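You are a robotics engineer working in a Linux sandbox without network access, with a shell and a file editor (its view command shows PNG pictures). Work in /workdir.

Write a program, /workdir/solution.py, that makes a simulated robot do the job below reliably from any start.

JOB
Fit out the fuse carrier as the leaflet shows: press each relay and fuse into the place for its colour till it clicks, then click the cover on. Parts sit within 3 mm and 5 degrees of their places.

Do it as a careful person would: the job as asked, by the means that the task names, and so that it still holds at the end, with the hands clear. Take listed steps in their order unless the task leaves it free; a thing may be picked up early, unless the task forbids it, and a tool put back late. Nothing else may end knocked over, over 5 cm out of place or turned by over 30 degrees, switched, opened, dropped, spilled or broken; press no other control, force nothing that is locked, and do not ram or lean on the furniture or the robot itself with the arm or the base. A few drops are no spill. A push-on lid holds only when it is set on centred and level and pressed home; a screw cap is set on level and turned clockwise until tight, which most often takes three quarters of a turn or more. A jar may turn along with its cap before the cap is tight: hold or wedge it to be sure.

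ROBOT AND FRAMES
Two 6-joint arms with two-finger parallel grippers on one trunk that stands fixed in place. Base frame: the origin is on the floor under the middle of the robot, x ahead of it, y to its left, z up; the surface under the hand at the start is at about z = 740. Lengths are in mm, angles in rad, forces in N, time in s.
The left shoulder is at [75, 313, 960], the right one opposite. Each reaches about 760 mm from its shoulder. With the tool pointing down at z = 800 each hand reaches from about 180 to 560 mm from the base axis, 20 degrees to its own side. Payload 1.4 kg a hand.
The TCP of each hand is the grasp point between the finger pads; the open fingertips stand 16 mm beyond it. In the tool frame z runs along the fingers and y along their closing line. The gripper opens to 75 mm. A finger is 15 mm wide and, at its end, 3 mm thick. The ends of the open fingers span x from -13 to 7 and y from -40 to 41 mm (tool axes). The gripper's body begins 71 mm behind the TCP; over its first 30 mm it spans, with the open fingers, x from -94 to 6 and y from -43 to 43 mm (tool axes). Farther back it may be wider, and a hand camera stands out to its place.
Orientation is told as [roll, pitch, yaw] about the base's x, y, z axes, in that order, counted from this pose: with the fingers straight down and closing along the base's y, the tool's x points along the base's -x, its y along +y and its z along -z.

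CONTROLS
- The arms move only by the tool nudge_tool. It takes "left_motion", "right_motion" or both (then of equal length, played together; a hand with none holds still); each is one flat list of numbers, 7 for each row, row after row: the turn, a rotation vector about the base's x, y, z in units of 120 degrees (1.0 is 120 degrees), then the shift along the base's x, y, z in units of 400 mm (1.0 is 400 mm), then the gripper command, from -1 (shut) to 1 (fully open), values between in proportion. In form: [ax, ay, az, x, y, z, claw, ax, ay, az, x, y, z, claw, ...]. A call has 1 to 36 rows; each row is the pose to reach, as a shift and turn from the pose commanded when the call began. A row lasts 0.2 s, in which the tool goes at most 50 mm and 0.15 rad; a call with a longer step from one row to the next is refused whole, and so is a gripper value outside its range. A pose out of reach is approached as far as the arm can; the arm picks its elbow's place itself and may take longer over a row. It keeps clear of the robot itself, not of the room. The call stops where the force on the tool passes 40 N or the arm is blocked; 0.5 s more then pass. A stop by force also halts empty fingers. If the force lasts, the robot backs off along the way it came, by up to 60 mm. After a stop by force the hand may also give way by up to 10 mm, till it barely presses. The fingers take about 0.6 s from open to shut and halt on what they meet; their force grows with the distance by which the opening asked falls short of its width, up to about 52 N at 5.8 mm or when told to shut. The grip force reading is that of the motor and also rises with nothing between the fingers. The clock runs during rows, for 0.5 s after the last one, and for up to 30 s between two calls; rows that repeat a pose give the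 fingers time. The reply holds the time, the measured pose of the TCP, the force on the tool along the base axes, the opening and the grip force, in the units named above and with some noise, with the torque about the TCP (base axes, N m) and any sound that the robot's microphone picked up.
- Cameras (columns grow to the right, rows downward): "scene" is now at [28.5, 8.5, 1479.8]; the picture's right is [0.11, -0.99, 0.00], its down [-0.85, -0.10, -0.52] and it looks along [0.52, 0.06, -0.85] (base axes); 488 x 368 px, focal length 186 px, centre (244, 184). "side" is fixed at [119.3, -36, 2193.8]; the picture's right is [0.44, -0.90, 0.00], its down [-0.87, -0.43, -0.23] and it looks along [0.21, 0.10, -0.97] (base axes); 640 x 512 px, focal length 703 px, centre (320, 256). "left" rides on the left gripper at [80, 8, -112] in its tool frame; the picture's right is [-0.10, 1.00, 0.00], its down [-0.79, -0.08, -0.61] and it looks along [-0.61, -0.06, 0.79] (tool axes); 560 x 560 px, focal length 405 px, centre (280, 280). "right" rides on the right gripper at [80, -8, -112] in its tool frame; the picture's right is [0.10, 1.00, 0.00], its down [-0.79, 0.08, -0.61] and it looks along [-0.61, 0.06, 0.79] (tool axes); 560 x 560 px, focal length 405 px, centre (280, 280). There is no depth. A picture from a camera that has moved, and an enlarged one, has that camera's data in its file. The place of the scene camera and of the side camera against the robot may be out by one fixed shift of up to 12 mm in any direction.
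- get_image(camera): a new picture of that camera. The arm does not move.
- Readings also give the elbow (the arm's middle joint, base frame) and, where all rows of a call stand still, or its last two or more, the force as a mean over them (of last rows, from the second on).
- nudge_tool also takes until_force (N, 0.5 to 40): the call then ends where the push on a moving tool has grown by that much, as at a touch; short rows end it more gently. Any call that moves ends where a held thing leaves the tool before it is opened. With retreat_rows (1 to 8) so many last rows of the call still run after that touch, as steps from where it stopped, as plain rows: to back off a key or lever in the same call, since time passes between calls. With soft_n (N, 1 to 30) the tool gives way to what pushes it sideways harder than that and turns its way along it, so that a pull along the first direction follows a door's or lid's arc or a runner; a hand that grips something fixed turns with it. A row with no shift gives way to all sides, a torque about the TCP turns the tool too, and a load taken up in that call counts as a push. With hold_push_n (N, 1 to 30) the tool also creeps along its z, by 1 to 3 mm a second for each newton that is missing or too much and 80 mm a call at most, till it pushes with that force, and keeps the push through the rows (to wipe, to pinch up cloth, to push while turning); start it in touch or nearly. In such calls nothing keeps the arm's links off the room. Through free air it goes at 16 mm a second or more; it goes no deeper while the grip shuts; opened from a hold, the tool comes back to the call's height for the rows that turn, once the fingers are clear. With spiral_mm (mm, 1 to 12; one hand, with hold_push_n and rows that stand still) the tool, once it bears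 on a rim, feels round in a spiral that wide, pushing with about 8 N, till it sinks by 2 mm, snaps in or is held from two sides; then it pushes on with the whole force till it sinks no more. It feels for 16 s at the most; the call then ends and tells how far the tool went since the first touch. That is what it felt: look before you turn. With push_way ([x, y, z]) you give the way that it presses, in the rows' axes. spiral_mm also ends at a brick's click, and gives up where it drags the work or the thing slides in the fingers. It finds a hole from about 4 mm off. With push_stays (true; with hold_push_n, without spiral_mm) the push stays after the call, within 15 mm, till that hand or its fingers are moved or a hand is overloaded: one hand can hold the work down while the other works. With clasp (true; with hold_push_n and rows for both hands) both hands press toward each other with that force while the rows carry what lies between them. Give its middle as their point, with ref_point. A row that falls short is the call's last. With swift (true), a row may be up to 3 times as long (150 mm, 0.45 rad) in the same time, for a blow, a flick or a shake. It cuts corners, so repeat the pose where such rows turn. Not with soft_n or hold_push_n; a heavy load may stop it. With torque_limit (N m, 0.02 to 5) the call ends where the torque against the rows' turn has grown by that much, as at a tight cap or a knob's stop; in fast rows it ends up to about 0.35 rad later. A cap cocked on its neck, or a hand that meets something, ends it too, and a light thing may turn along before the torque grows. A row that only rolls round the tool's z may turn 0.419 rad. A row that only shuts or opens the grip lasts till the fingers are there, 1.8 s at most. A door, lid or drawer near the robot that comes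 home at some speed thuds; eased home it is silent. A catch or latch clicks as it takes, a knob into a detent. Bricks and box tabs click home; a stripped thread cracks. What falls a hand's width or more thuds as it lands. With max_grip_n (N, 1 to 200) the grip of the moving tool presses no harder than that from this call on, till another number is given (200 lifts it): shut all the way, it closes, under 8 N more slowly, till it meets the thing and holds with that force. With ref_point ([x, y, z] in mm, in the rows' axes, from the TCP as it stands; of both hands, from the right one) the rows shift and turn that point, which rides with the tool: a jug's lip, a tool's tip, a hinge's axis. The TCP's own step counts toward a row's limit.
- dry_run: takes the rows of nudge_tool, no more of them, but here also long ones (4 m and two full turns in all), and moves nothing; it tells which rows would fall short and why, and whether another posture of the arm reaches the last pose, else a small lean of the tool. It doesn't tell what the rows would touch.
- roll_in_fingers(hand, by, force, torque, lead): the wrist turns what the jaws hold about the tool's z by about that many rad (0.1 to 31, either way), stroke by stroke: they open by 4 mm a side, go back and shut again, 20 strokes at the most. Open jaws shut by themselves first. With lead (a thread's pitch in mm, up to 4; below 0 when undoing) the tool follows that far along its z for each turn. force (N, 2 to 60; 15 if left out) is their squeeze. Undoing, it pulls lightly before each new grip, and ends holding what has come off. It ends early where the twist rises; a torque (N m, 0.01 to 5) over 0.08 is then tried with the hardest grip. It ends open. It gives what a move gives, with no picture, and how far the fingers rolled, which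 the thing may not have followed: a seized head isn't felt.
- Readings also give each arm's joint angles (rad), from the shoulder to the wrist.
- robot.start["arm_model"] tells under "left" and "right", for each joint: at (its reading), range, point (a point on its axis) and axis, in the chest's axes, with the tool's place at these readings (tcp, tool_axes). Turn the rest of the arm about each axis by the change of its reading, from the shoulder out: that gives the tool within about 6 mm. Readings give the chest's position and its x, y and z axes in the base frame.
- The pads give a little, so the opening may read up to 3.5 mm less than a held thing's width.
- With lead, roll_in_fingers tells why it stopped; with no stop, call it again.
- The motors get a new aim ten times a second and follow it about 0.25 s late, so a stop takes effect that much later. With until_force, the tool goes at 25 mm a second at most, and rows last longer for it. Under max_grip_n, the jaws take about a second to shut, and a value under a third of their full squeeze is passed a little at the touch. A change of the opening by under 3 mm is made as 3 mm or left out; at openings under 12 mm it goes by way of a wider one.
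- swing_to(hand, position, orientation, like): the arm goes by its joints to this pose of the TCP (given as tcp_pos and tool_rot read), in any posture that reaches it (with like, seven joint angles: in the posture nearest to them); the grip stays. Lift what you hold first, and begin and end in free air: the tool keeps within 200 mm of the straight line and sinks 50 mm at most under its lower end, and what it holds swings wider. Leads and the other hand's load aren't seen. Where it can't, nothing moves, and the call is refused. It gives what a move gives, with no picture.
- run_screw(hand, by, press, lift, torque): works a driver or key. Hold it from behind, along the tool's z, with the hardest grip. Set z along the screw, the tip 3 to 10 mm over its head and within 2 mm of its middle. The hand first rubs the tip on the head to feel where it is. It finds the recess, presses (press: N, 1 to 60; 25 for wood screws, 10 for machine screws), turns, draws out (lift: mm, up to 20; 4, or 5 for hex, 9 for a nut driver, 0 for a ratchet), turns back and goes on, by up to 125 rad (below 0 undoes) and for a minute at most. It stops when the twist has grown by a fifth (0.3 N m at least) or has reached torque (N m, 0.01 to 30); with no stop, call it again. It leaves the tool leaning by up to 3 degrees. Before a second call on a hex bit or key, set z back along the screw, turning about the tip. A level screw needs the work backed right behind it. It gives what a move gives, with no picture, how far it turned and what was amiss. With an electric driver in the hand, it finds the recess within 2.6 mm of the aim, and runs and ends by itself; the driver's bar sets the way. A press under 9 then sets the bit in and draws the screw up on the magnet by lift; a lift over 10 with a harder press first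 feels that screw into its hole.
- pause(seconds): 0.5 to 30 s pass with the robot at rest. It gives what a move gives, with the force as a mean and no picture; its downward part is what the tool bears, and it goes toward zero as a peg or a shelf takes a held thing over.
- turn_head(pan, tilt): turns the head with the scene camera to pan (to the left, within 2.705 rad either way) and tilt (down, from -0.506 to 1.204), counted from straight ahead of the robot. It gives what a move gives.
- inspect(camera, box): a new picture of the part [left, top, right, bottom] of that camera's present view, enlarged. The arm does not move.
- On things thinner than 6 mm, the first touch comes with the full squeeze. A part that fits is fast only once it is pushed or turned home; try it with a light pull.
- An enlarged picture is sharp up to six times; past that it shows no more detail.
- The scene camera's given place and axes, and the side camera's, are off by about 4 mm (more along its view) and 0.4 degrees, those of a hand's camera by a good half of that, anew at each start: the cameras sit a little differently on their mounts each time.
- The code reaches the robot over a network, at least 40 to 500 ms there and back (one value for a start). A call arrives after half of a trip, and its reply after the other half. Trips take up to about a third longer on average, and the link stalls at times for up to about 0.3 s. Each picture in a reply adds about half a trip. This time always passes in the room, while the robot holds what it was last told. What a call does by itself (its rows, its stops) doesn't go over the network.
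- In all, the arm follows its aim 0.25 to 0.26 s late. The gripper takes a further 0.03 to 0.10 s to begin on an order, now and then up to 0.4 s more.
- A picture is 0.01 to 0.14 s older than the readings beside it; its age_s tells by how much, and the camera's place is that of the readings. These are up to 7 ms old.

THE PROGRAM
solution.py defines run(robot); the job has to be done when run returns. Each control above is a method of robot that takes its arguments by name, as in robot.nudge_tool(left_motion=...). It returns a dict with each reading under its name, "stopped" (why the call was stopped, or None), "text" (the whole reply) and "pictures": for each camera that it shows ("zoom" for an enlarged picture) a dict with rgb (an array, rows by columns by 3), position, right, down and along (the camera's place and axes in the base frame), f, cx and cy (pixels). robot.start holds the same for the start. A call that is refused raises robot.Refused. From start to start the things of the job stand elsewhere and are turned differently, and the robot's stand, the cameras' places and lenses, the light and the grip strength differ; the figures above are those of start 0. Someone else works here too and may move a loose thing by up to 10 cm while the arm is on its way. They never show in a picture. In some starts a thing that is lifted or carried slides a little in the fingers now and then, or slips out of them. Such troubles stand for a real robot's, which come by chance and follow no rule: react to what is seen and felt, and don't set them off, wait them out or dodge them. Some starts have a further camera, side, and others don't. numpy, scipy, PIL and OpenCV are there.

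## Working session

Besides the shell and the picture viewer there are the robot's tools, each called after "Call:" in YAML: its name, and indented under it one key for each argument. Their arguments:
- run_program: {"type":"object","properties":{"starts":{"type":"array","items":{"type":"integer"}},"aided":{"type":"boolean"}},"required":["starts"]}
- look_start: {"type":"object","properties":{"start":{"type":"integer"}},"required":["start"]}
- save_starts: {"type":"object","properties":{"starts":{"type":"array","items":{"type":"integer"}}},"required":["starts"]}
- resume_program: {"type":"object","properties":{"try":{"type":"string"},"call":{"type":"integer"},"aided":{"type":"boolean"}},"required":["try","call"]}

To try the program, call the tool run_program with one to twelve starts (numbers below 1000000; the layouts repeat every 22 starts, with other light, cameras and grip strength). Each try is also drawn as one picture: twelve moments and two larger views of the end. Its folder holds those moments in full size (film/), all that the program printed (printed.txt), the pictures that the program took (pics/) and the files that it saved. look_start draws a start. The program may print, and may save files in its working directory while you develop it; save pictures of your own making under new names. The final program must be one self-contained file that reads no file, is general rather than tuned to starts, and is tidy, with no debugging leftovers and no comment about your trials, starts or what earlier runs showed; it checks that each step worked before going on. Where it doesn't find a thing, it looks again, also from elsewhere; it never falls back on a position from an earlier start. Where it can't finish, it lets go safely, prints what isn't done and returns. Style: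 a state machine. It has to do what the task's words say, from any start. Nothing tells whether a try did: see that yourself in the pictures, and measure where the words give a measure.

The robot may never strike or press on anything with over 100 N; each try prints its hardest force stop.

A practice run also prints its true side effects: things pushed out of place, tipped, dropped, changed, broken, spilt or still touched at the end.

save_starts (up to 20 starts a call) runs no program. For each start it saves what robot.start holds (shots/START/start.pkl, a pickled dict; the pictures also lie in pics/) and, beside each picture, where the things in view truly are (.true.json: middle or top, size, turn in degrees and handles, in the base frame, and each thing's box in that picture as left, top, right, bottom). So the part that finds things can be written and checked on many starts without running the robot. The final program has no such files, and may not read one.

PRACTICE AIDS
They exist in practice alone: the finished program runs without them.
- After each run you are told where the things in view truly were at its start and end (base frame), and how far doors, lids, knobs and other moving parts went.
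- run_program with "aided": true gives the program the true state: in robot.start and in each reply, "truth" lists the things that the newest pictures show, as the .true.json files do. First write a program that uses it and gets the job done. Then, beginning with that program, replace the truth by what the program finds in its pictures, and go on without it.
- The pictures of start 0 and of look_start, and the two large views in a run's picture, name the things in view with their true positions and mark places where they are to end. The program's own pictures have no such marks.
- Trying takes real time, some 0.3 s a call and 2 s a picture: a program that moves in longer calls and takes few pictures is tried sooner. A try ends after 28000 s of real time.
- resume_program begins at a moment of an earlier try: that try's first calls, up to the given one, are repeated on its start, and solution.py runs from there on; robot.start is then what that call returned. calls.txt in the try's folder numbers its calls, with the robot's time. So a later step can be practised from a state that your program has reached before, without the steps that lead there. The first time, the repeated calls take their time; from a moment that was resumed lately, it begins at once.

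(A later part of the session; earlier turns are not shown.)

```bash
cd /workdir; cat src/j_scene.py src/e_shapes.py
```

```text
# ---------------------------------------------------------------- the scene

TABLE_HEIGHT = 740.0   # roughly; the carrier gives the exact height
COVER_SEAT = -8.0
CARRIER_SOLIDS = [Solid.around(np.vstack([corners((-124.7, 124.7), (-57.2, 57.2), 0),
                                          corners((-130, 130), (-63, 63), (-9, -CARRIER_HEIGHT))])),
                  Solid.block(153.5, 70, -CARRIER_HEIGHT, 4 - CARRIER_HEIGHT)]
BOLTS = [Solid.block(6, 6, 4, 10).at(shift(spot)) for spot in corners((-143, 143), (-52, 52), -CARRIER_HEIGHT)]
TRUNK = [Solid.around(corners((-150, 150), (-400, 400), (860, 902))),
         Solid.around(corners((-90, 90), (-90, 90), (900, 1600)))]
NEAR_TRUNK = [solid.grown(22) for solid in TRUNK]
WORK_AREA = corners((150, 900), (-760, 760), TABLE_HEIGHT)
# The patch by which each large thing is found: its colour, the picture's gain, and its least and most area in mm2.
# With more gain, the cover's handle stands apart from its tinted walls.
TELLTALES = [(LEAFLET, "paper", 1, 2e4, 9e5), (RACKS[0], "wood", 1, 3e3, 4e4), (RACKS[1], "wood", 1, 2e3, 4e4),
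             (COVER, "dark", 1, 400, 3000), (COVER, "dark", 1.3, 400, 3000)]


@dataclass(eq=False)
class Thing:
    shape: Shape
    colour: str
    frame: np.ndarray
    support: float = 1.0
    setbacks: int = 0

    @property
    def middle(self):
        return place(self.frame, self.shape.middle)

    def solids(self):
        return [LEAFLET_STAND.at(self.frame)] if self.shape is LEAFLET else self.shape.solids(self.frame)

    def top_spots(self):
        """Where a fingertip can bear on it from above, first over its middle."""
        column = self.middle + np.outer(np.arange(0, 25, 0.25), EZ)
        spots = column[self.solids()[0].distance(column) < 0.01][-1:]
        if self.shape is COVER:
            spots = np.vstack([spots, place(self.frame, corners((-100, 100), 0, COVER.low[2]))])
        return spots


@dataclass(eq=False)
class Socket:
    """A place on the carrier, with the part that the leaflet asks for and its step there."""
    name: str
    shape: Shape
    colour: str
    seat: np.ndarray
    step: int
    filled: bool = False    # a part stands in it
    clicked: bool = False
    home: bool = False      # and that part has been seen to sit right
    doubted: bool = False   # it may have come unlatched since
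    looks: int = 0
    landings: int = 0
    presses: int = 0
    shades: np.ndarray = None   # how its part's top looked once it was home
    dead_ends: list = field(default_factory=list)   # the arms and grips with which its part had to be laid down

    def depth(self, frame):
        """How far all of the part's blades, or its whole rim, are in at a pose in the carrier's frame."""
        points = self.shape.corners
        return -place(frame, points[points[:, 2] < points[:, 2].min() + 0.1])[:, 2].max()

    def holds(self, frame):
        """Whether a pose in the carrier's frame is that of a part that is home."""
        miss = offset_between(self.seat, frame)
        return self.depth(frame) > self.depth(self.seat) - 2 and length(miss[:2]) < 2 and length(miss[3:]) < 4 * DEG


class Scene:
    """Where everything is, as last seen."""

    def __init__(self, carrier):
        self.carrier = carrier
        self.things = []     # all that lies loose
        self.sockets = []
        self.dismissed = []  # patches of colour that turned out to be no part
        self.refuted = []    # things that a close look didn't bear out
        self.overview = None

    @property
    def table(self):
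        return self.carrier[2, 3] - CARRIER_HEIGHT

    def all_of(self, shape, colour=None):
        return [thing for thing in self.things if thing.shape is shape and colour in (None, thing.colour)]

    def due(self, socket):
        return all(other.home for other in self.sockets if other.step < socket.step)

    def wants(self, shape, colour):
        return any((s.shape, s.colour, s.filled) == (shape, colour, False) for s in self.sockets)

    def seated(self, colour=None):
        return [s.shape.body.at(self.carrier @ s.seat) for s in self.sockets if s.filled and colour in (None, s.colour)]

    def carrier_moved(self, carrier):
        """Calibration has found the carrier's true pose; all that was seen beside it goes along."""
        for thing in self.things:
            thing.frame = carrier @ inverse(self.carrier) @ thing.frame
        self.carrier = carrier

    def forget(self, thing):
        self.things.remove(thing)
        self.refuted.append(thing)
        self.dismissed.clear()

    def solids(self, but=None):
        """All that stands on the table, but for one thing or the part in one socket."""
        out = [solid.at(self.carrier) for solid in CARRIER_SOLIDS + BOLTS]
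        for socket in self.sockets:
            if socket.filled and socket is not but:
                out += socket.shape.solids(self.carrier @ socket.seat)[:2]
        for thing in self.things:
            if thing is not but:
                out += thing.solids()
        return out

    def obstacles(self, but=None):
        return self.solids(but) + NEAR_TRUNK + [Solid.block(3000, 3000, self.table - 300, self.table)]

    def tops(self):
        """The bodies on whose flat tops a part can come to lie."""
        return ([solid.at(self.carrier) for solid in CARRIER_SOLIDS]
                + [thing.solids()[-1] for thing in self.things if thing.shape in RACKS + [COVER]])

    def level_under(self, point):
        levels = [top.corners[:, 2].max() for top in self.tops()]
        return max([self.table] + [level for level, top in zip(levels, self.tops())
                                   if top.distance(np.r_[point[:2], level - 1]) < 0])

    def by_carrier(self, points):
        """Whether each point lies on the carrier or close behind it."""
        spots = points[..., None, :] * (1, 1, 0) + corners((0, -50, -100), 0, self.table + 20)
        return self.tops()[0].distance(spots).min(-1) < 0

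    def knocked(self):
        """The sockets whose parts, in the head's last view, no longer look as they first did when home."""
        view, loose, changed = self.overview, [solid for thing in self.things for solid in thing.solids()], []
        for socket in self.sockets[:-1]:
            xs, ys = (np.arange(-half - 2, half + 2.1) for half in socket.shape.high[:2])
            top = place(self.carrier @ socket.seat, corners(xs, ys, socket.shape.high[2]))
            if socket.home and not hidden_by(loose, top, view.eye, 4).any():
                shades = np.log(sample(view.rgb, view.pixels(top)) + 25)
                if socket.shades is None:
                    socket.shades, socket.presses = shades, 0
                elif (shades - socket.shades).std() > 0.15:
                    changed.append(socket)
                trace("  shades", socket.name, (shades - socket.shades).std()) if (shades - socket.shades).std() > 0.11 else None
        return changed

    def at_hand(self, point):
        """Whether a point lies in the work area, and near enough to the carrier to belong to this job."""
        inside = abs(point - WORK_AREA.mean(0)) < np.ptp(WORK_AREA, axis=0) / 2 + 60 * EX
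        return inside[:2].all() and abs(place(inverse(self.carrier), point)[0]) < 620

    def bare(self, points, view=None):
        """Whether a view, or else the head's last one, shows bare table under each point."""
        view = view or self.overview
        pixels = view.pixels(points * (1, 1, 0) + EZ * self.table)
        colours = sample(view.rgb, pixels[..., None, :] + corners((-2, 0, 2), (-2, 0, 2), 0)[:, :2]).mean(-2)
        return view.shows(pixels) & (likeness(colours.reshape(1, -1, 3), "table").reshape(points.shape[:-1]) > 0.5)

    def on_table(self, view, spot, blockers):
        """Whether a spot is mostly surrounded by table and by the things known to be on it."""
        ring = spot + place(turn(2, np.arange(16) * np.pi / 8), 48 * EX)
        ring = ring[view.shows(view.pixels(ring)) & ~hidden_by(blockers, ring, view.eye, 0)]
        return len(ring) > 4 and (self.bare(ring, view) | hidden_by(self.solids(), ring, view.eye, 5)).mean() > 0.55

    def settled(self, shape, frame, view):
        """A seen pose made level if it nearly is, and put onto what bears it; from afar, along the line of sight."""
        middle = place(frame, shape.middle)
        up = frame[:3, :3] @ np.round(frame[2, :3])
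        if up[2] > np.cos(4 * DEG) * length(up):
            frame = shift(middle) @ from_twist(np.r_[0, 0, 0, np.cross(up, EZ)]) @ shift(-middle) @ frame
        levels = [self.table, self.level_under(middle) if shape in RESTS else self.table]
        rise = min((level - place(frame, shape.corners)[:, 2].min() for level in levels), key=abs)
        way = view.eye - middle if view.camera == "scene" else EZ
        return shift(way * np.clip(rise, -5, 5) / way[2]) @ frame

    def without_seated(self, view, colour):
        """A view with the seated parts of a colour blanked out, so that they aren't taken for loose ones."""
        bodies = self.seated(colour)
        if colour not in HUES or not bodies:
            return view
        coloured = (likeness(blur(view.rgb, 1), colour) > 0.3) * view.outline([body.grown(12) for body in bodies])
        labels = cv2.connectedComponents(coloured)[1]
        blank = coloured * np.isin(labels, labels[view.outline(bodies) > 0])
        return replace(view, free=1 - cv2.dilate(blank, np.ones((5, 5))))

    def print_shown(self, view, blockers, but=None):
        """For each point of the carrier's print: whether it shows, and whether nothing known keeps it from showing."""
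        points, blockers = place(self.carrier, PRINT_POINTS), self.solids(but)[len(CARRIER_SOLIDS):] + blockers
        due = view.shows(view.pixels(points)) & ~hidden_by(blockers, points, view.eye, 2)
        return find_print(view, self.carrier, 1.5)[0], due

    def print_clues(self, view, blockers, but):
        """The points of the carrier's print, each with how much it speaks for something lying in front of it."""
        shown, due = self.print_shown(view, blockers, but)
        clarity = (shown & due).sum() / (due.sum() + 1)
        return list(zip(place(self.carrier, PRINT_POINTS[due]), np.where(shown[due], -1, clarity ** 2)))

    def vetted(self, view, shape, colour, fit, blockers, but):
        """A part on the carrier hides the print. That alone tells a black one from the carrier."""
        behind = hidden_by([shape.body.at(fit.frame)], place(self.carrier, PRINT_POINTS), view.eye, -2)
        if shape not in RESTS or not behind.any():
            return fit
        shown, due = self.print_shown(view, blockers, but)
        if (due & behind).sum() < (5 if colour == "black" else 12):
            return fit
        hides = 1 - shown[due & behind].mean()
        if colour == "black":
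            fit = replace(fit, score=fit.score + 20 * hides, fill=1.0)
        return replace(fit, score=fit.score - 60 * (hides < 0.5), fill=min(hides, fit.fill))

    def maskers(self, colour, level, but):
        """The bodies that may hide a thing on this level or, if it has no bright colour, be taken for it."""
        return [solid for solid in self.solids(but) if colour not in HUES or solid.corners[:, 2].max() > level + 3]

    def identify(self, view, pixel, shapes, colour, blockers, but=None):
        """Which of these shapes fits best at a pixel, and its fit."""
        fits, clues = {}, self.print_clues(view, blockers, but) if colour == "black" else []
        for shape in shapes:
            levels, leaning = {self.table}, False
            spot = view.on_level(pixel, self.table + shape.middle[2])
            if shape in RESTS:
                levels = {top.corners[:, 2].max() for top in self.tops()} | levels
                levels = [z for z in levels if self.level_under(view.on_level(pixel, z + 8)) == z] or [self.table]
                spot = view.on_level(pixel, min(levels) + 8)
                leaning = clearance(self.solids(but), spot - 4 * EZ) < shape.radius
            for level in levels:
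                patch = Patch(view, spot, 1.3 * shape.radius + 16, colour, self.maskers(colour, level, but) + blockers)
                poses = lying_poses(shape, view, pixel, level, leaning)
                fit = best_of(self.vetted(view, shape, colour, fit, blockers, but)
                              for fit in patch.search(shape, poses, self.looseness(shape), clues=clues))
                if shape not in RESTS:
                    fit = patch.refine(shape, fit.frame, self.looseness(shape), 0.08 * shape.radius)
                fits[fit.score - 0.3 * level] = shape, fit   # things lie behind others more often than on them
        return fits[max(fits)]

    @staticmethod
    def looseness(shape):
        tilt = 0.06 if shape in RESTS else 0.003
        return spread_of((0.2 * shape.radius, 0.2 * shape.radius, 1.5), (tilt, tilt, 0.3))

    def refit(self, view, thing, blockers):
        """Look for a known thing near where it was."""
        shape = thing.shape
        others = self.maskers(thing.colour, place(thing.frame, shape.corners)[:, 2].min(), thing)
        patch = Patch(view, thing.middle, 1.3 * shape.radius + 16, thing.colour, others + blockers)
        fit = patch.refine(shape, thing.frame, self.looseness(shape), 3 + 0.02 * shape.radius)
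        return self.vetted(view, shape, thing.colour, fit, blockers, thing)

    def update(self, view, blockers):
        """Follow the known things in a wide view, drop those that have gone, and find the others."""
        for thing in list(self.things):
            if view.shows(view.pixels(thing.middle)):
                fit = self.refit(view, thing, blockers)
                if fit.shown > 0.35 and (fit.support < 0.3 or fit.fill < 0.35):
                    trace("gone", thing.shape.name, thing.colour, thing.middle, fit.support, fit.fill, fit.shown)
                    self.things.remove(thing)
                    self.dismissed.clear()
                elif fit.shown > 0.7 and length(place(fit.frame, thing.shape.middle) - thing.middle) > 4:
                    thing.frame = self.settled(thing.shape, fit.frame, view)
        self.discover(view, blockers)

    def rediscover(self, view, colour, blockers):
        """Make out anew the loose parts of one colour in a hand's view, and any others that aren't known."""
        self.things = [t for t in self.things if t.colour != colour or not view.shows(view.pixels(t.middle))
                       or hidden_by(blockers + self.solids(t), t.middle, view.eye, 0)]
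        self.dismissed.clear()
        self.discover(view, blockers)

    def examine(self, view, thing, blockers):
        """The fit of a known thing in a close view, however it lies there now; None if it has gone."""
        view = self.without_seated(view, thing.colour)
        fit = self.refit(view, thing, blockers)
        shown = fit.shown
        if fit.support < 0.7 or shown < 0.7:
            _, other = self.identify(view, view.pixels(thing.middle), [thing.shape], thing.colour, blockers, thing)
            fit = other if other.score > fit.score + 3 and (other.fill > 0.5 or other.score > 20) else fit
        trace("  examined", fit.score, fit.support, fit.fill, fit.shown)
        if fit.support > 0.4 and fit.support + fit.fill > 0.75 and fit.shown > 0.2:
            return fit
        if shown < 0.35:
            raise Setback("the thing is hidden from here")
        return None

    def discover(self, view, blockers):
        """Find the things in a view that aren't known yet."""
        smooth = blur(view.rgb, 1)
        for shape, colour, gain, least, most in TELLTALES:
            if not self.all_of(shape):
                for pixel in self.unexplained(view, gain * smooth, colour, least, most, blockers)[:8]:
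                    if self.adopt(view, pixel, [shape], colour, blockers):
                        break
        for colour in BRIGHT_COLOURS:
            rest = self.without_seated(view, colour)
            shapes = [shape for shape in RESTS if self.wants(shape, colour)] or list(RESTS)
            for pixel in self.unexplained(rest, smooth, colour, 60, 3500, blockers):
                self.adopt(rest, pixel, shapes, colour, blockers)
        for pixel in self.unexplained(view, smooth, "dark", 150, 3500, blockers) + self.print_gap(view, blockers):
            self.adopt(view, pixel, [RELAY], "black", blockers)

    def print_gap(self, view, blockers):
        """The pixel, if there is one, where something unknown hides the carrier's print from the head's camera."""
        spots = corners(np.arange(-120, 121, 4), np.arange(-56, 65, 4), 0)
        shown, due = self.print_shown(view, blockers)
        missing = (cdist(spots, PRINT_POINTS) < 16) @ (due * np.where(shown, -0.5, 1))
        if view.camera != "scene" or missing.max() < 4:
            return []
        return [view.pixels(place(self.carrier, spots[missing.argmax()]))]

    def unexplained(self, view, smooth, colour, least, most, blockers):
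        """Pixels in the work area with a patch of a colour that no known thing accounts for."""
        if colour in BRIGHT_COLOURS:
            known = self.seated(colour) + [t.solids()[0] for t in self.things
                                           if t.colour == colour or t.shape is LEAFLET]
        else:
            known = self.solids()
        mask = (likeness(smooth, colour) > 0.5) & (view.outline([s.grown(2) for s in known] + blockers) == 0)
        mask &= view.free is None or view.free > 0
        side = max(2, round({"paper": 6, "dark": 5}.get(colour, 2) * view.scale(self.carrier[:3, 3])))
        mask = cv2.morphologyEx(mask.astype(np.uint8), cv2.MORPH_OPEN, np.ones((min(side, 15),) * 2))
        if colour == "paper":
            mask = cv2.morphologyEx(mask, cv2.MORPH_CLOSE, np.ones((min(3 * side, 45),) * 2))
        level = self.table + (LEAFLET.middle[2] if colour == "paper" else 10)
        return [pixel for pixel in blobs(view, mask, least, most, EZ * level)
                if self.at_hand(view.on_level(pixel, level))]

    def adopt(self, view, pixel, shapes, colour, blockers):
        """Take what lies at a pixel into the scene if it has one of these shapes."""
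        ray = view.on_level(pixel, self.table)
        if any(kind == (shapes, colour) and length(ray - spot) < 5 for kind, spot in self.dismissed):
            return False
        if shapes[0] in RESTS and not self.on_table(view, view.on_level(pixel, self.table + 8), blockers):
            return False
        shape, fit = self.identify(view, pixel, shapes, colour, blockers)
        thing = Thing(shape, colour, self.settled(shape, fit.frame, view), fit.support)
        ruled_out = [t.solids()[0] for t in self.refuted
                     if view.camera == "scene" and (t.shape, t.colour) == (shape, colour)]
        mistaken = next((t for t in self.things if t.colour == colour and t.shape in RESTS and view.camera != "scene"
                         and length(t.middle - thing.middle) < 30), None)
        good = (fit.support > 0.48 and fit.fill > (0.2 if fit.score > 150 else 0.5) and fit.shown > 0.2
                and fit.score > 30 * fit.shown and clearance(self.solids(mistaken) + ruled_out, thing.middle) > -2.5
                and not hidden_by(blockers, thing.middle, view.eye, 0))
        trace("  found" if good else "  no", shape.name, colour, thing.middle, fit.score, fit.support, fit.fill, fit.shown)
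        if good:
            self.things = [t for t in self.things if t is not mistaken] + [thing]
        else:
            self.dismissed.append(((shapes, colour), ray))
        return good
# ------------------------------------------------------ shapes and their edges
# A part's frame lies in the middle of its underside and is upright when the part is seated.

def bevelled(half_x, half_y, low, high, bevel):
    half = np.array([half_x, half_y, (high - low) / 2])
    return Solid.around(np.vstack([CUBE * (half - bevel * (1 - axis)) for axis in np.eye(3)]) + EZ * (low + high) / 2)


def blade(x, y, half_width, reach):
    outline = [corners((-0.5, 0.5), (-half_width, half_width), (0, 1.7 - reach)),
               corners((-0.3, 0.3), (1.3 - half_width, half_width - 1.3), -reach)]
    return Solid.around(np.vstack(outline) + (x, y, 0))


class Shape:
    """A rigid thing made of convex pieces, with points along their edges. The first piece is its body."""

    def __init__(self, name, pieces, spacing=2.0, clear=()):
        self.name, self.pieces, self.body = name, pieces + list(clear), pieces[0]
        self.opaque, self.spacing = pieces, spacing
        self.corners = np.vstack([piece.corners for piece in self.pieces])
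        self.low, self.high = self.body.corners.min(0), self.body.corners.max(0)
        self.middle = (self.low + self.high) / 2
        self.radius = length(self.corners - self.middle).max()
        rows = []
        for index, piece in enumerate(self.pieces):
            hull = ConvexHull(piece.corners)
            for face, neighbours in enumerate(hull.neighbors):
                for corner, other in enumerate(neighbours):
                    sides = hull.equations[[face, other], :3]
                    start, end = piece.corners[np.delete(hull.simplices[face], corner)]
                    count = int(length(end - start) / spacing) if length(end - start) > 3 else 0
                    if face < other and sides[0] @ sides[1] < 0.95:
                        rows += [np.r_[start + (end - start) * (i + 0.5) / count, unit(end - start), sides.ravel(),
                                       index] for i in range(count)]
        rows = np.array(rows)
        self.points, self.directions = rows[:, :3], rows[:, 3:6]
        self.sides, self.owners = rows[:, 6:12].reshape(-1, 2, 3), rows[:, 12]

    def solids(self, frame):
        return [piece.at(frame) for piece in self.pieces]

    def edges_seen(self, view, frame):
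        """What each edge point is worth: most on the outline, less on a crease, nothing where hidden."""
        eye = place(inverse(frame), view.eye)
        sight = unit(eye - self.points)
        facing = (np.einsum("nk,nsk->ns", sight, self.sides) > 0).sum(1)
        worth = np.array([0, 1, 0.3])[facing] * np.sqrt(1.0001 - (sight * self.directions).sum(1) ** 2)
        for index, piece in enumerate(self.opaque[:2]):
            others = np.flatnonzero((worth > 0) & (self.owners != index))
            worth[others[piece.hides(self.points[others], eye, -0.05)]] = 0
        return worth

    def resting(self, frame, level):
        """The same pose, raised or lowered till the thing bears on a level."""
        return shift(vectors(z=level - place(frame, self.corners)[..., 2].min(-1))) @ frame


FUSE = Shape("fuse", [bevelled(4.5, 14.5, 0, 22, 1.2)] + [blade(0, y, 4.05, 12) for y in (-8.5, 8.5)])
RELAY = Shape("relay", [bevelled(15, 12, 2.5, 27.9, 1.5), Solid.block(15, 11.9, 0, 2.5)]
              + [blade(x, y, 3.3, 11.1) for x, y in ((-9.5, 0), (9.5, 0), (0, -6.5), (0, 6.5))])
COVER = Shape("cover", [bevelled(30, 7, 44.5, 66.7, 1.8)], 4.0, clear=[Solid.block(128.3, 61.3, 0, 44.5)])
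RACKS = [Shape("fuse rack", [Solid.block(75, 56, 0, 20)], 6.0), Shape("relay rack", [Solid.block(110, 24, 0, 20)], 6.0)]
PAGE = shift(2 * EZ) @ turn(0, 60 * DEG)   # the leaflet's face, from the middle of its lower edge
LEAFLET = Shape("leaflet", [Solid.around(corners((-210, 210), (0, 300), (-1, 0))).at(PAGE)], 12.0)
LEAFLET_STAND = Solid.around(np.vstack([LEAFLET.corners, corners((-210, 210), (0, 195), 0)]))
PLAN = Shape("plan", [Solid.block(68.5, 30.8, -0.1, 0)], 4.0)   # the leaflet's picture from above
PLAN_ON_LEAFLET, PLAN_SCALE = PAGE @ shift((125.3, 63.6, 0)), 0.443
# The ways in which each thing can lie on a level, the most usual first.
RESTS = {FUSE: [turn(1, np.pi / 2), turn(0, np.pi / 2), turn(0, np.pi), np.eye(4)],
         RELAY: [turn(0, np.pi / 2), turn(1, np.pi / 2), turn(0, np.pi), np.eye(4)]}
```

```bash
cd /workdir; cat src/f_sight.py; cat dev/harness.py dev/only.py dev/covonly.py dev/off.py
```

```text
# ------------------------------------------------------- recognising things
# Pictures are balanced so that the table has TABLE_COLOUR.

TABLE_COLOUR = np.array([180.0, 169.0, 144.0])
HUES = {"red": (2, 11, 0.3), "orange": (21, 8, 0.3), "yellow": (49, 9, 0.4), "green": (131, 35, 0.25),
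        "blue": (222, 35, 0.33), "wood": (33, 5.5, 0.32)}   # hue and its tolerance in degrees, least saturation
BRIGHT_COLOURS = ("red", "orange", "yellow", "green", "blue")


def balanced(rgb, balance):
    """A picture with its colour cast taken out. Where red is burnt out, it is made up from green and blue."""
    red, green, blue = cv2.split(np.float32(rgb * balance))
    burnt = np.clip((blur(rgb[..., 0], 0.7) - 244) / 8, 0, 1)
    likely = np.maximum(1.38 * green - 0.38 * blue, 245 - 0.65 * blue)   # for the table or yellow, and for orange
    return np.dstack([red + burnt * np.maximum(likely - red, 0), green, blue])


def likeness(rgb, colour):
    """How much each pixel looks like a colour, from 0 to 1."""
    def above(value, limit, softness):
        return np.clip(0.5 + (value - limit) / softness, 0, 1)

    hue, saturation, value = cv2.split(cv2.cvtColor(np.float32(rgb / TABLE_COLOUR[0]), cv2.COLOR_RGB2HSV))
    warmth = (rgb[..., 0] - rgb[..., 2]) / (rgb.max(-1) + 1)
    if colour == "black":
        glossy = 0.75 * above(0.07, warmth, 0.06) * above(0.9, value, 0.1)
        return np.maximum(above(0.47, value, 0.15), glossy) * above(0.38, saturation, 0.1)
    if colour == "dark":
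        return above(0.55, value, 0.15) * above(0.38, saturation, 0.1)
    if colour == "paper":
        return above(0.14, warmth, 0.05) * above(value, 0.55, 0.1) * above(0.2, saturation, 0.1)
    if colour == "table":
        return above(warmth, 0.14, 0.05) * above(0.32, saturation, 0.06) * above(value, 0.45, 0.1)
    middle, tolerance, least = HUES[colour]
    return (above(tolerance, abs((hue - middle + 180) % 360 - 180), 3) * above(saturation, least, 0.1)
            * above(value, 0.16, 0.08))


def blobs(view, mask, least, most, point):
    """The middles of a mask's patches whose areas, in mm2 near a point's level, lie in a range."""
    _, _, boxes, middles = cv2.connectedComponentsWithStats(mask.astype(np.uint8))
    areas = [area / view.scale(view.on_level(middle, point[2])) ** 2 if area > 5 else 0
             for area, middle in zip(boxes[1:, 4], middles[1:])]
    return [middles[1 + i] for i in np.argsort(areas)[::-1] if least < areas[i] < most]


@dataclass
class Fit:
    """A pose found in a picture."""
    frame: np.ndarray
    score: float     # for ranking rival poses in the same picture
    support: float   # the share of the edges that were found
    fill: float      # the share of the body that has its colour
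    shown: float     # the share of the edges that aren't hidden


def best_of(fits):
    return max(fits, key=lambda fit: fit.score)


class Patch:
    """The part of a picture round one thing, made ready for matching a shape."""

    def __init__(self, view, point, radius, colour, blockers, pixels=170):
        self.source = view, point, radius, colour
        self.view = view = view.around(point, radius, pixels / radius)
        self.scale = view.scale(point)
        self.grain = 1 / min(self.scale, self.source[0].scale(point))   # the finest detail, in mm
        self.blockers = [solid for solid in blockers if view.outline([solid]).any()]
        known = view.outline(self.blockers) > 0
        self.own = likeness(blur(view.rgb, 0.7), colour)
        foreign = 1 - likeness(blur(view.rgb, 0.7), "table")
        self.layers = np.log(view.rgb + 25) / 0.08
        self.judged = (view.free > 0) & ~known
        if colour in HUES:
            self.judged |= (view.free > 0) & (self.own > 0.5)
            self.layers = np.dstack([self.layers, 3 * self.own])
            foreign = np.clip(foreign - self.own, 0, 1)
        if colour == "dark":   # round the cover's handle, the table may show through
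            foreign = np.maximum(foreign, 0.5)
        self.votes = np.dstack([2 * self.own - 1, foreign - 0.5]) * self.judged[..., None]

    def match(self, shape, frame, reach):
        """Look for each of a shape's edges up to `reach` mm to either side of where it should be."""
        view, worth = self.view, shape.edges_seen(self.view, frame)
        seen = np.flatnonzero(worth)
        points = place(frame, shape.points[seen])
        seen = seen[view.shows(view.pixels(points)) & ~hidden_by(self.blockers, points, view.eye, 0)]
        pixels, normals = across(view, place(frame, shape.points[seen]), shape.directions[seen] @ frame[:3, :3].T)
        span = max(reach, 1.5 * self.grain) * self.scale
        count = int(np.clip(span / 0.5, 3, 16))
        offsets = np.arange(-count - 1, count + 2) * span / count
        spots = pixels[:, None] + offsets[:, None] * normals[:, None]
        stride = normals[:, None] * max(span / count, 0.9 * self.grain * self.scale)
        contrast = length(sample(self.layers, spots + stride) - sample(self.layers, spots - stride))
        before, here, after = contrast[:, :-2], contrast[:, 1:-1], contrast[:, 2:]
        strength = here ** 2 / (here ** 2 + 1) * ((here >= before) & (here > after))
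        peak = (strength * here ** 0.2 * np.exp(-0.7 * (offsets[1:-1] / span) ** 2)).argmax(1)
        before, here, after, strength = (a[np.arange(len(peak)), peak] for a in (before, here, after, strength))
        between = np.clip((after - before) / np.maximum(4 * here - 2 * before - 2 * after, 1e-6), -0.5, 0.5)
        found = pixels + normals * (offsets[peak + 1] + between * span / count)[:, None]
        return Matches(view, shape.points[seen], found, normals, worth[seen] * strength, worth[seen])

    def regions(self, shape, frame):
        """Masks of a shape's body and of the rest of it."""
        body = self.view.outline([shape.body.at(frame)])
        return np.dstack([body, self.view.outline(shape.solids(frame)[1:]) & ~body])

    def judge(self, shape, frame, slack=0.3):
        slack = max(slack, 0.6 * self.grain, 0.006 * shape.radius)
        matches = self.match(shape, frame, 2.5 * slack)
        found = (matches.weights * np.exp(-0.5 * (matches.misses(frame) / slack) ** 2)).sum()
        worth, regions = matches.worth.sum(), self.regions(shape, frame)
        score = (found - 0.4 * worth) + (regions * self.votes).sum() / (2 * shape.spacing * self.scale) ** 2
        body, doubt = (regions[..., 0] > 0) & self.judged, 0.03 * regions[..., 0].sum() + 1
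        return Fit(frame, score, found / (worth + 1), (self.own[body].sum() + 0.45 * doubt) / (body.sum() + doubt),
                   worth / shape.edges_seen(self.view, frame).sum())

    def refine(self, shape, frame, spread, reach, expected=None):
        """Draw a pose onto the edges, looking less and less far for them."""
        expected = frame if expected is None else expected
        for step in np.geomspace(reach, max(0.45, 1.5 * self.grain), 6):
            frame = fit_pose(frame, [self.match(shape, frame, step)], 0.35 * step, expected, spread)
        return self.judge(shape, frame)

    def weigh(self, shape, expected, rivals, spread, reach, most):
        """The fits from an expected pose and from the most promising of its rivals."""
        rivals = sorted(rivals, key=lambda frame: -self.judge(shape, frame, reach / 2).score)[:most]
        return [self.refine(shape, frame, spread, reach) for frame in [expected] + rivals]

    def slide(self, shape, frames, level):
        """Slide each pose over the picture, on its level or at its distance; gives the best places, best first."""
        view = self.view
        slopes = [cv2.Sobel(self.layers, -1, dx, 1 - dx) / 4 for dx in (1, 0)]
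        edges = ((slopes[0] + 1j * slopes[1]) ** 2).sum(-1)
        edges *= view.free / (abs(edges) + 6)
        image = np.dstack([self.votes / (2 * shape.spacing * self.scale) ** 2,
                           edges.real, edges.imag]).astype(np.float32)
        found, reach = [], int((40 + 0.3 * length(shape.high - shape.low)) * self.scale)
        for frame in frames:
            worth = shape.edges_seen(view, frame)
            seen = worth > 0
            pixels, normals = across(view, place(frame, shape.points[seen]), shape.directions[seen] @ frame[:3, :3].T)
            columns, rows = np.clip(np.round(pixels).astype(int), 0, view.size - 1).T
            drawn = np.zeros_like(edges)
            np.add.at(drawn, (rows, columns), worth[seen] * (normals @ (1, 1j)) ** 2)
            template = np.dstack([self.regions(shape, frame), drawn.real, drawn.imag]).astype(np.float32)
            scores = cv2.matchTemplate(image, template[rows.min():rows.max() + 1, columns.min():columns.max() + 1],
                                       cv2.TM_CCORR)
            start = int(columns.min()), int(rows.min())
            _, top, _, corner = cv2.minMaxLoc(scores, cv2.circle(np.zeros(scores.shape, np.uint8), start, reach, 1, -1))
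            middle = place(frame, shape.middle)
            pixel = view.pixels(middle) + corner - start
            moved_to = (view.on_level(pixel, middle[2]) if level
                        else view.eye + view.rays(pixel) * length(middle - view.eye))
            found.append((top - 0.35 * worth.sum(), shift(moved_to - middle) @ frame))
        return [frame for _, frame in sorted(found, key=lambda pair: -pair[0])]

    def search(self, shape, frames, spread, level=True, clues=()):
        """The best fits that can be reached from these poses; `clues` are points, each with a score for hiding it."""
        coarse = Patch(*self.source, self.blockers, pixels=40)
        for point, score in clues:
            if coarse.view.shows(pixel := coarse.view.pixels(point)):
                coarse.votes[round(pixel[1]), round(pixel[0]), 0] += score * (2 * shape.spacing * coarse.scale) ** 2
        return [self.refine(shape, frame, spread, 2.5 * coarse.grain)
                for frame in coarse.slide(shape, frames, level)[:8]]


def lying_poses(shape, view, pixel, level, leaning=False):
    """All the ways in which a thing may lie on a level with its body at a pixel."""
    rests = list(RESTS.get(shape, [np.eye(4)]))
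    if leaning:
        rests += [rests[0] @ turn(2, angle * DEG) for angle in (-45, -18, 18, 45)]
        rests += [turn(axis, angle * DEG) for axis in (0, 1) for angle in (22, 47, 71, 109, 133, 158)]
    frames = []
    for rest in rests:
        yaws = np.arange(0, 180 if abs(rest[2, 2]) > 0.99 else 360, 12 if shape in RESTS else 5) * DEG
        if shape is LEAFLET:
            yaws = heading(view.rays(pixel)) + np.arange(-135, -44, 5) * DEG
        for frame in shape.resting(turn(2, yaws) @ rest, level):
            middle = place(frame, shape.middle)
            frames.append(shift(view.on_level(pixel, middle[2]) - middle) @ frame)
    return frames


def read_plan(view, leaflet):
    """The colours that the leaflet's picture from above gives to K1..K4 and F1..F8."""
    expected = leaflet @ PLAN_ON_LEAFLET
    patch = Patch(view, expected[:3, 3], 100, "dark", [])
    fit = best_of(patch.refine(PLAN, expected @ shift(start), spread_of((10, 10, 8), 0.02, expected), 5)
                  for start in corners((-7, 0, 7), (-7, 0, 7), 0))
    maps = np.dstack([likeness(blur(patch.view.rgb, 0.7), colour) for colour in BRIGHT_COLOURS])
    colours = []
    for spot in np.vstack([RELAY_PLACES, FUSE_PLACES]):
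        area = (spot + corners(np.arange(-8, 9), np.arange(-9, 10, 3), 0)) * PLAN_SCALE
        shares = sample(maps, patch.view.pixels(place(fit.frame, area))).mean(0)
        colours.append(BRIGHT_COLOURS[shares.argmax()] if shares.max() > 0.12 else "black")
    trace("leaflet", fit.support, fit.fill, colours)
    return colours if fit.support > 0.5 and "black" not in colours[len(RELAY_PLACES):] else None
import pickle as _pk, time as _time, os as _os
np.set_printoptions(precision=2, suppress=True, linewidth=250)
_LOG = open('log.txt', 'w'); _N = [0]; _T0 = _time.time(); _CALLS = [0]; _TRUTH = [None]
_os.makedirs('views', exist_ok=True)
def trace(*w):
    if w and isinstance(w[0], str) and w[0] == 'view':
        v, rig = w[1:]; _N[0] += 1; v.n = _N[0]
        d = dict(v.__dict__); d['rgb'] = cv2.imencode('.png', np.clip(v.rgb[..., ::-1]*.8, 0, 255).round().astype(np.uint8), [cv2.IMWRITE_PNG_COMPRESSION, 1])[1]
        if v.free is not None: d['free'] = cv2.imencode('.png', v.free)[1]
        d['arms'] = {a.name: dict(joints=a.joints, drift=a.drift, tool=a.tool, width=a.width, hold=a.hold, mount=a.mount) for a in rig.arms}
        d['gain'] = 1.25; d['truth'] = _TRUTH[0]; d['call'] = _CALLS[0]
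        _pk.dump(d, open(f'views/{_N[0]:04d}.pkl', 'wb')); return
    s = ' '.join(f'{x:.2f}' if isinstance(x, (float, np.floating)) else ' '.join(str(x).split()) if isinstance(x, np.ndarray) else str(x) for x in w)
    print(f'c{_CALLS[0]} v{_N[0]} {_time.time()-_T0:.0f}s {s}', file=_LOG, flush=True)
_call = Rig.call
def _logged(self, control, **k):
    _CALLS[0] += 1
    r = _call(self, control, **k)
    _TRUTH[0] = r.get('truth', _TRUTH[0])
    x = [l for l in r['text'].split('\n') if not l.startswith(('left_', 'right_', 't:', 'chest', 'head', 'right joints', 'left joints', 'stopped in', 'stops so far'))]
    if x and control not in ('inspect', 'get_image'): trace('  TEXT', ' | '.join(x)[:300])
    return r
Rig.call = _logged

import traceback as _tb, gzip as _gz, types as _ty
_os.makedirs('states', exist_ok=True)
_MOVES = open('moves.pkl', 'wb')
_send = Rig.send
def _sent(self, arm, aims, **k):
    q0, a0, parts = arm.joints, arm.aim, None
    r = _send(self, arm, aims, **k)
    _pk.dump(dict(call=_CALLS[0], arm=arm.name, q0=q0, aim0=a0, aims=np.array(aims), q1=arm.joints, stopped=r, parts=parts, force=arm.force, torque=arm.torque, width=arm.width, opening=arm.opening, t=self.reply['t'], goal=getattr(arm, 'goal', None)), _MOVES); _MOVES.flush()
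    arm.goal = None
    return r
Rig.send = _sent
_follow = Rig.follow
def _followed(self, arm, path, *a, **k):
    arm.goal = np.atleast_2d(path)[-1]
    return _follow(self, arm, path, *a, **k)
Rig.follow = _followed
SNAP
_trace = trace
def trace(*w):
    if w and isinstance(w[0], str) and w[0] == 'STATE' and JOB.calibrated:
        save_job(f'states/{_CALLS[0]:04d}_{w[1]}.pkl', JOB, globals())
        w += (f't={JOB.rig.reply["t"]:.0f}',)
    if w and isinstance(w[0], str) and w[0] == 'SETBACK' and not isinstance(w[1], Setback): _trace('CRASH', _tb.format_exc())
    _trace(*w)

def resumed(robot, path):
    job = load_job(path, robot, globals()); globals()['JOB'] = job
    name = _os.path.basename(path)[:-4]
    _CALLS[0] = int(name[:4]); job.state = State[name[5:]]
    _TRUTH[0] = robot.start.get('truth')
    return job

def finish_job(job):
    try: job.run()
    except Exception:
        trace('CRASH', _tb.format_exc()); raise

def run(robot):
    job = Job(robot); globals()['JOB'] = job
    finish_job(job)
_read = Job.read_leaflet
def _only(self):
    s = _read(self)
    self.scene.sockets = [k for k in self.scene.sockets if k.name in ONLY]
    return s
Job.read_leaflet = _only
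ONLY = ['cover']
MOST_EFFORT = 80
_pd = Planner.put_down; _n = [0]
def _once(self, arm, steps):
    _n[0] += 1
    return None if _n[0] == 1 else _pd(self, arm, steps)
Planner.put_down = _once
import sys,pickle,glob,time; sys.path.insert(0,'/workdir/dev')
import full
from full import *
from mont import mont
np.set_printoptions(precision=2,suppress=True,linewidth=200)
def verbose(on=True): full.trace=(lambda *a: print(*a) if a[0]!='view' else None) if on else (lambda *a:None)
def lv(run,n):
    d=pickle.load(open(f'/workdir/runs/{run}/views/{n:04d}.pkl','rb'))
    v=View(d['camera'],cv2.imdecode(d['rgb'],1)[...,::-1].copy(),d['focal'],d['centre'],d['frame'],None if d['free'] is None else cv2.imdecode(d['free'],0))
    for k in d:
        if k not in ('rgb','free'): setattr(v,k,d[k])
    v.rgb=v.rgb.astype(np.float32)*d.get('gain',1)
    return v
def nv(run): return len(glob.glob(f'/workdir/runs/{run}/views/*.pkl'))
def bgr(v,g=.7): return (255*np.clip(v.rgb[...,::-1]/255.,0,1)**g).astype(np.uint8)
def dots(im,uv,c=(0,0,255),r=1):
    for u in np.reshape(uv,(-1,2)):
        if abs(u).max()<5000: cv2.circle(im,tuple(int(round(x*16)) for x in u),int(r*16),c,-1,cv2.LINE_AA,4)
    return im
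def label(im,t): cv2.putText(im,str(t),(4,18),0,.6,(255,0,255),2); return im
D6=np.array([1,1,1,DEG,DEG,DEG])
def wire(v,shape,frame,radius=None,size=240,text=''):
    radius=radius or shape.radius*1.4; c=place(frame,shape.middle); k=size/2/(radius*v.scale(c)); o=v.pixels(c)*k-size/2
    im=cv2.warpAffine(bgr(v),np.column_stack([np.eye(2)*k,-o]),(size,size),flags=cv2.INTER_CUBIC)
    return label(dots(im,v.pixels(place(frame,shape.points[shape.edges_seen(v,frame)>0]))*k-o,(255,0,255),.6),text)
exec(open('/workdir/dev/snap.py').read())
def lj(run,call):
    f=sorted(glob.glob(f'/workdir/runs/{run}/states/{call:04d}_*.pkl' if isinstance(call,int) else f'/workdir/runs/{run}/states/{call}.pkl'))[0]
    return load_job(f,None,vars(full))
def moves(run):
    f=open(f'/workdir/runs/{run}/moves.pkl','rb'); out=[]
    while True:
        try: out.append(pickle.load(f))
        except EOFError: return out
```

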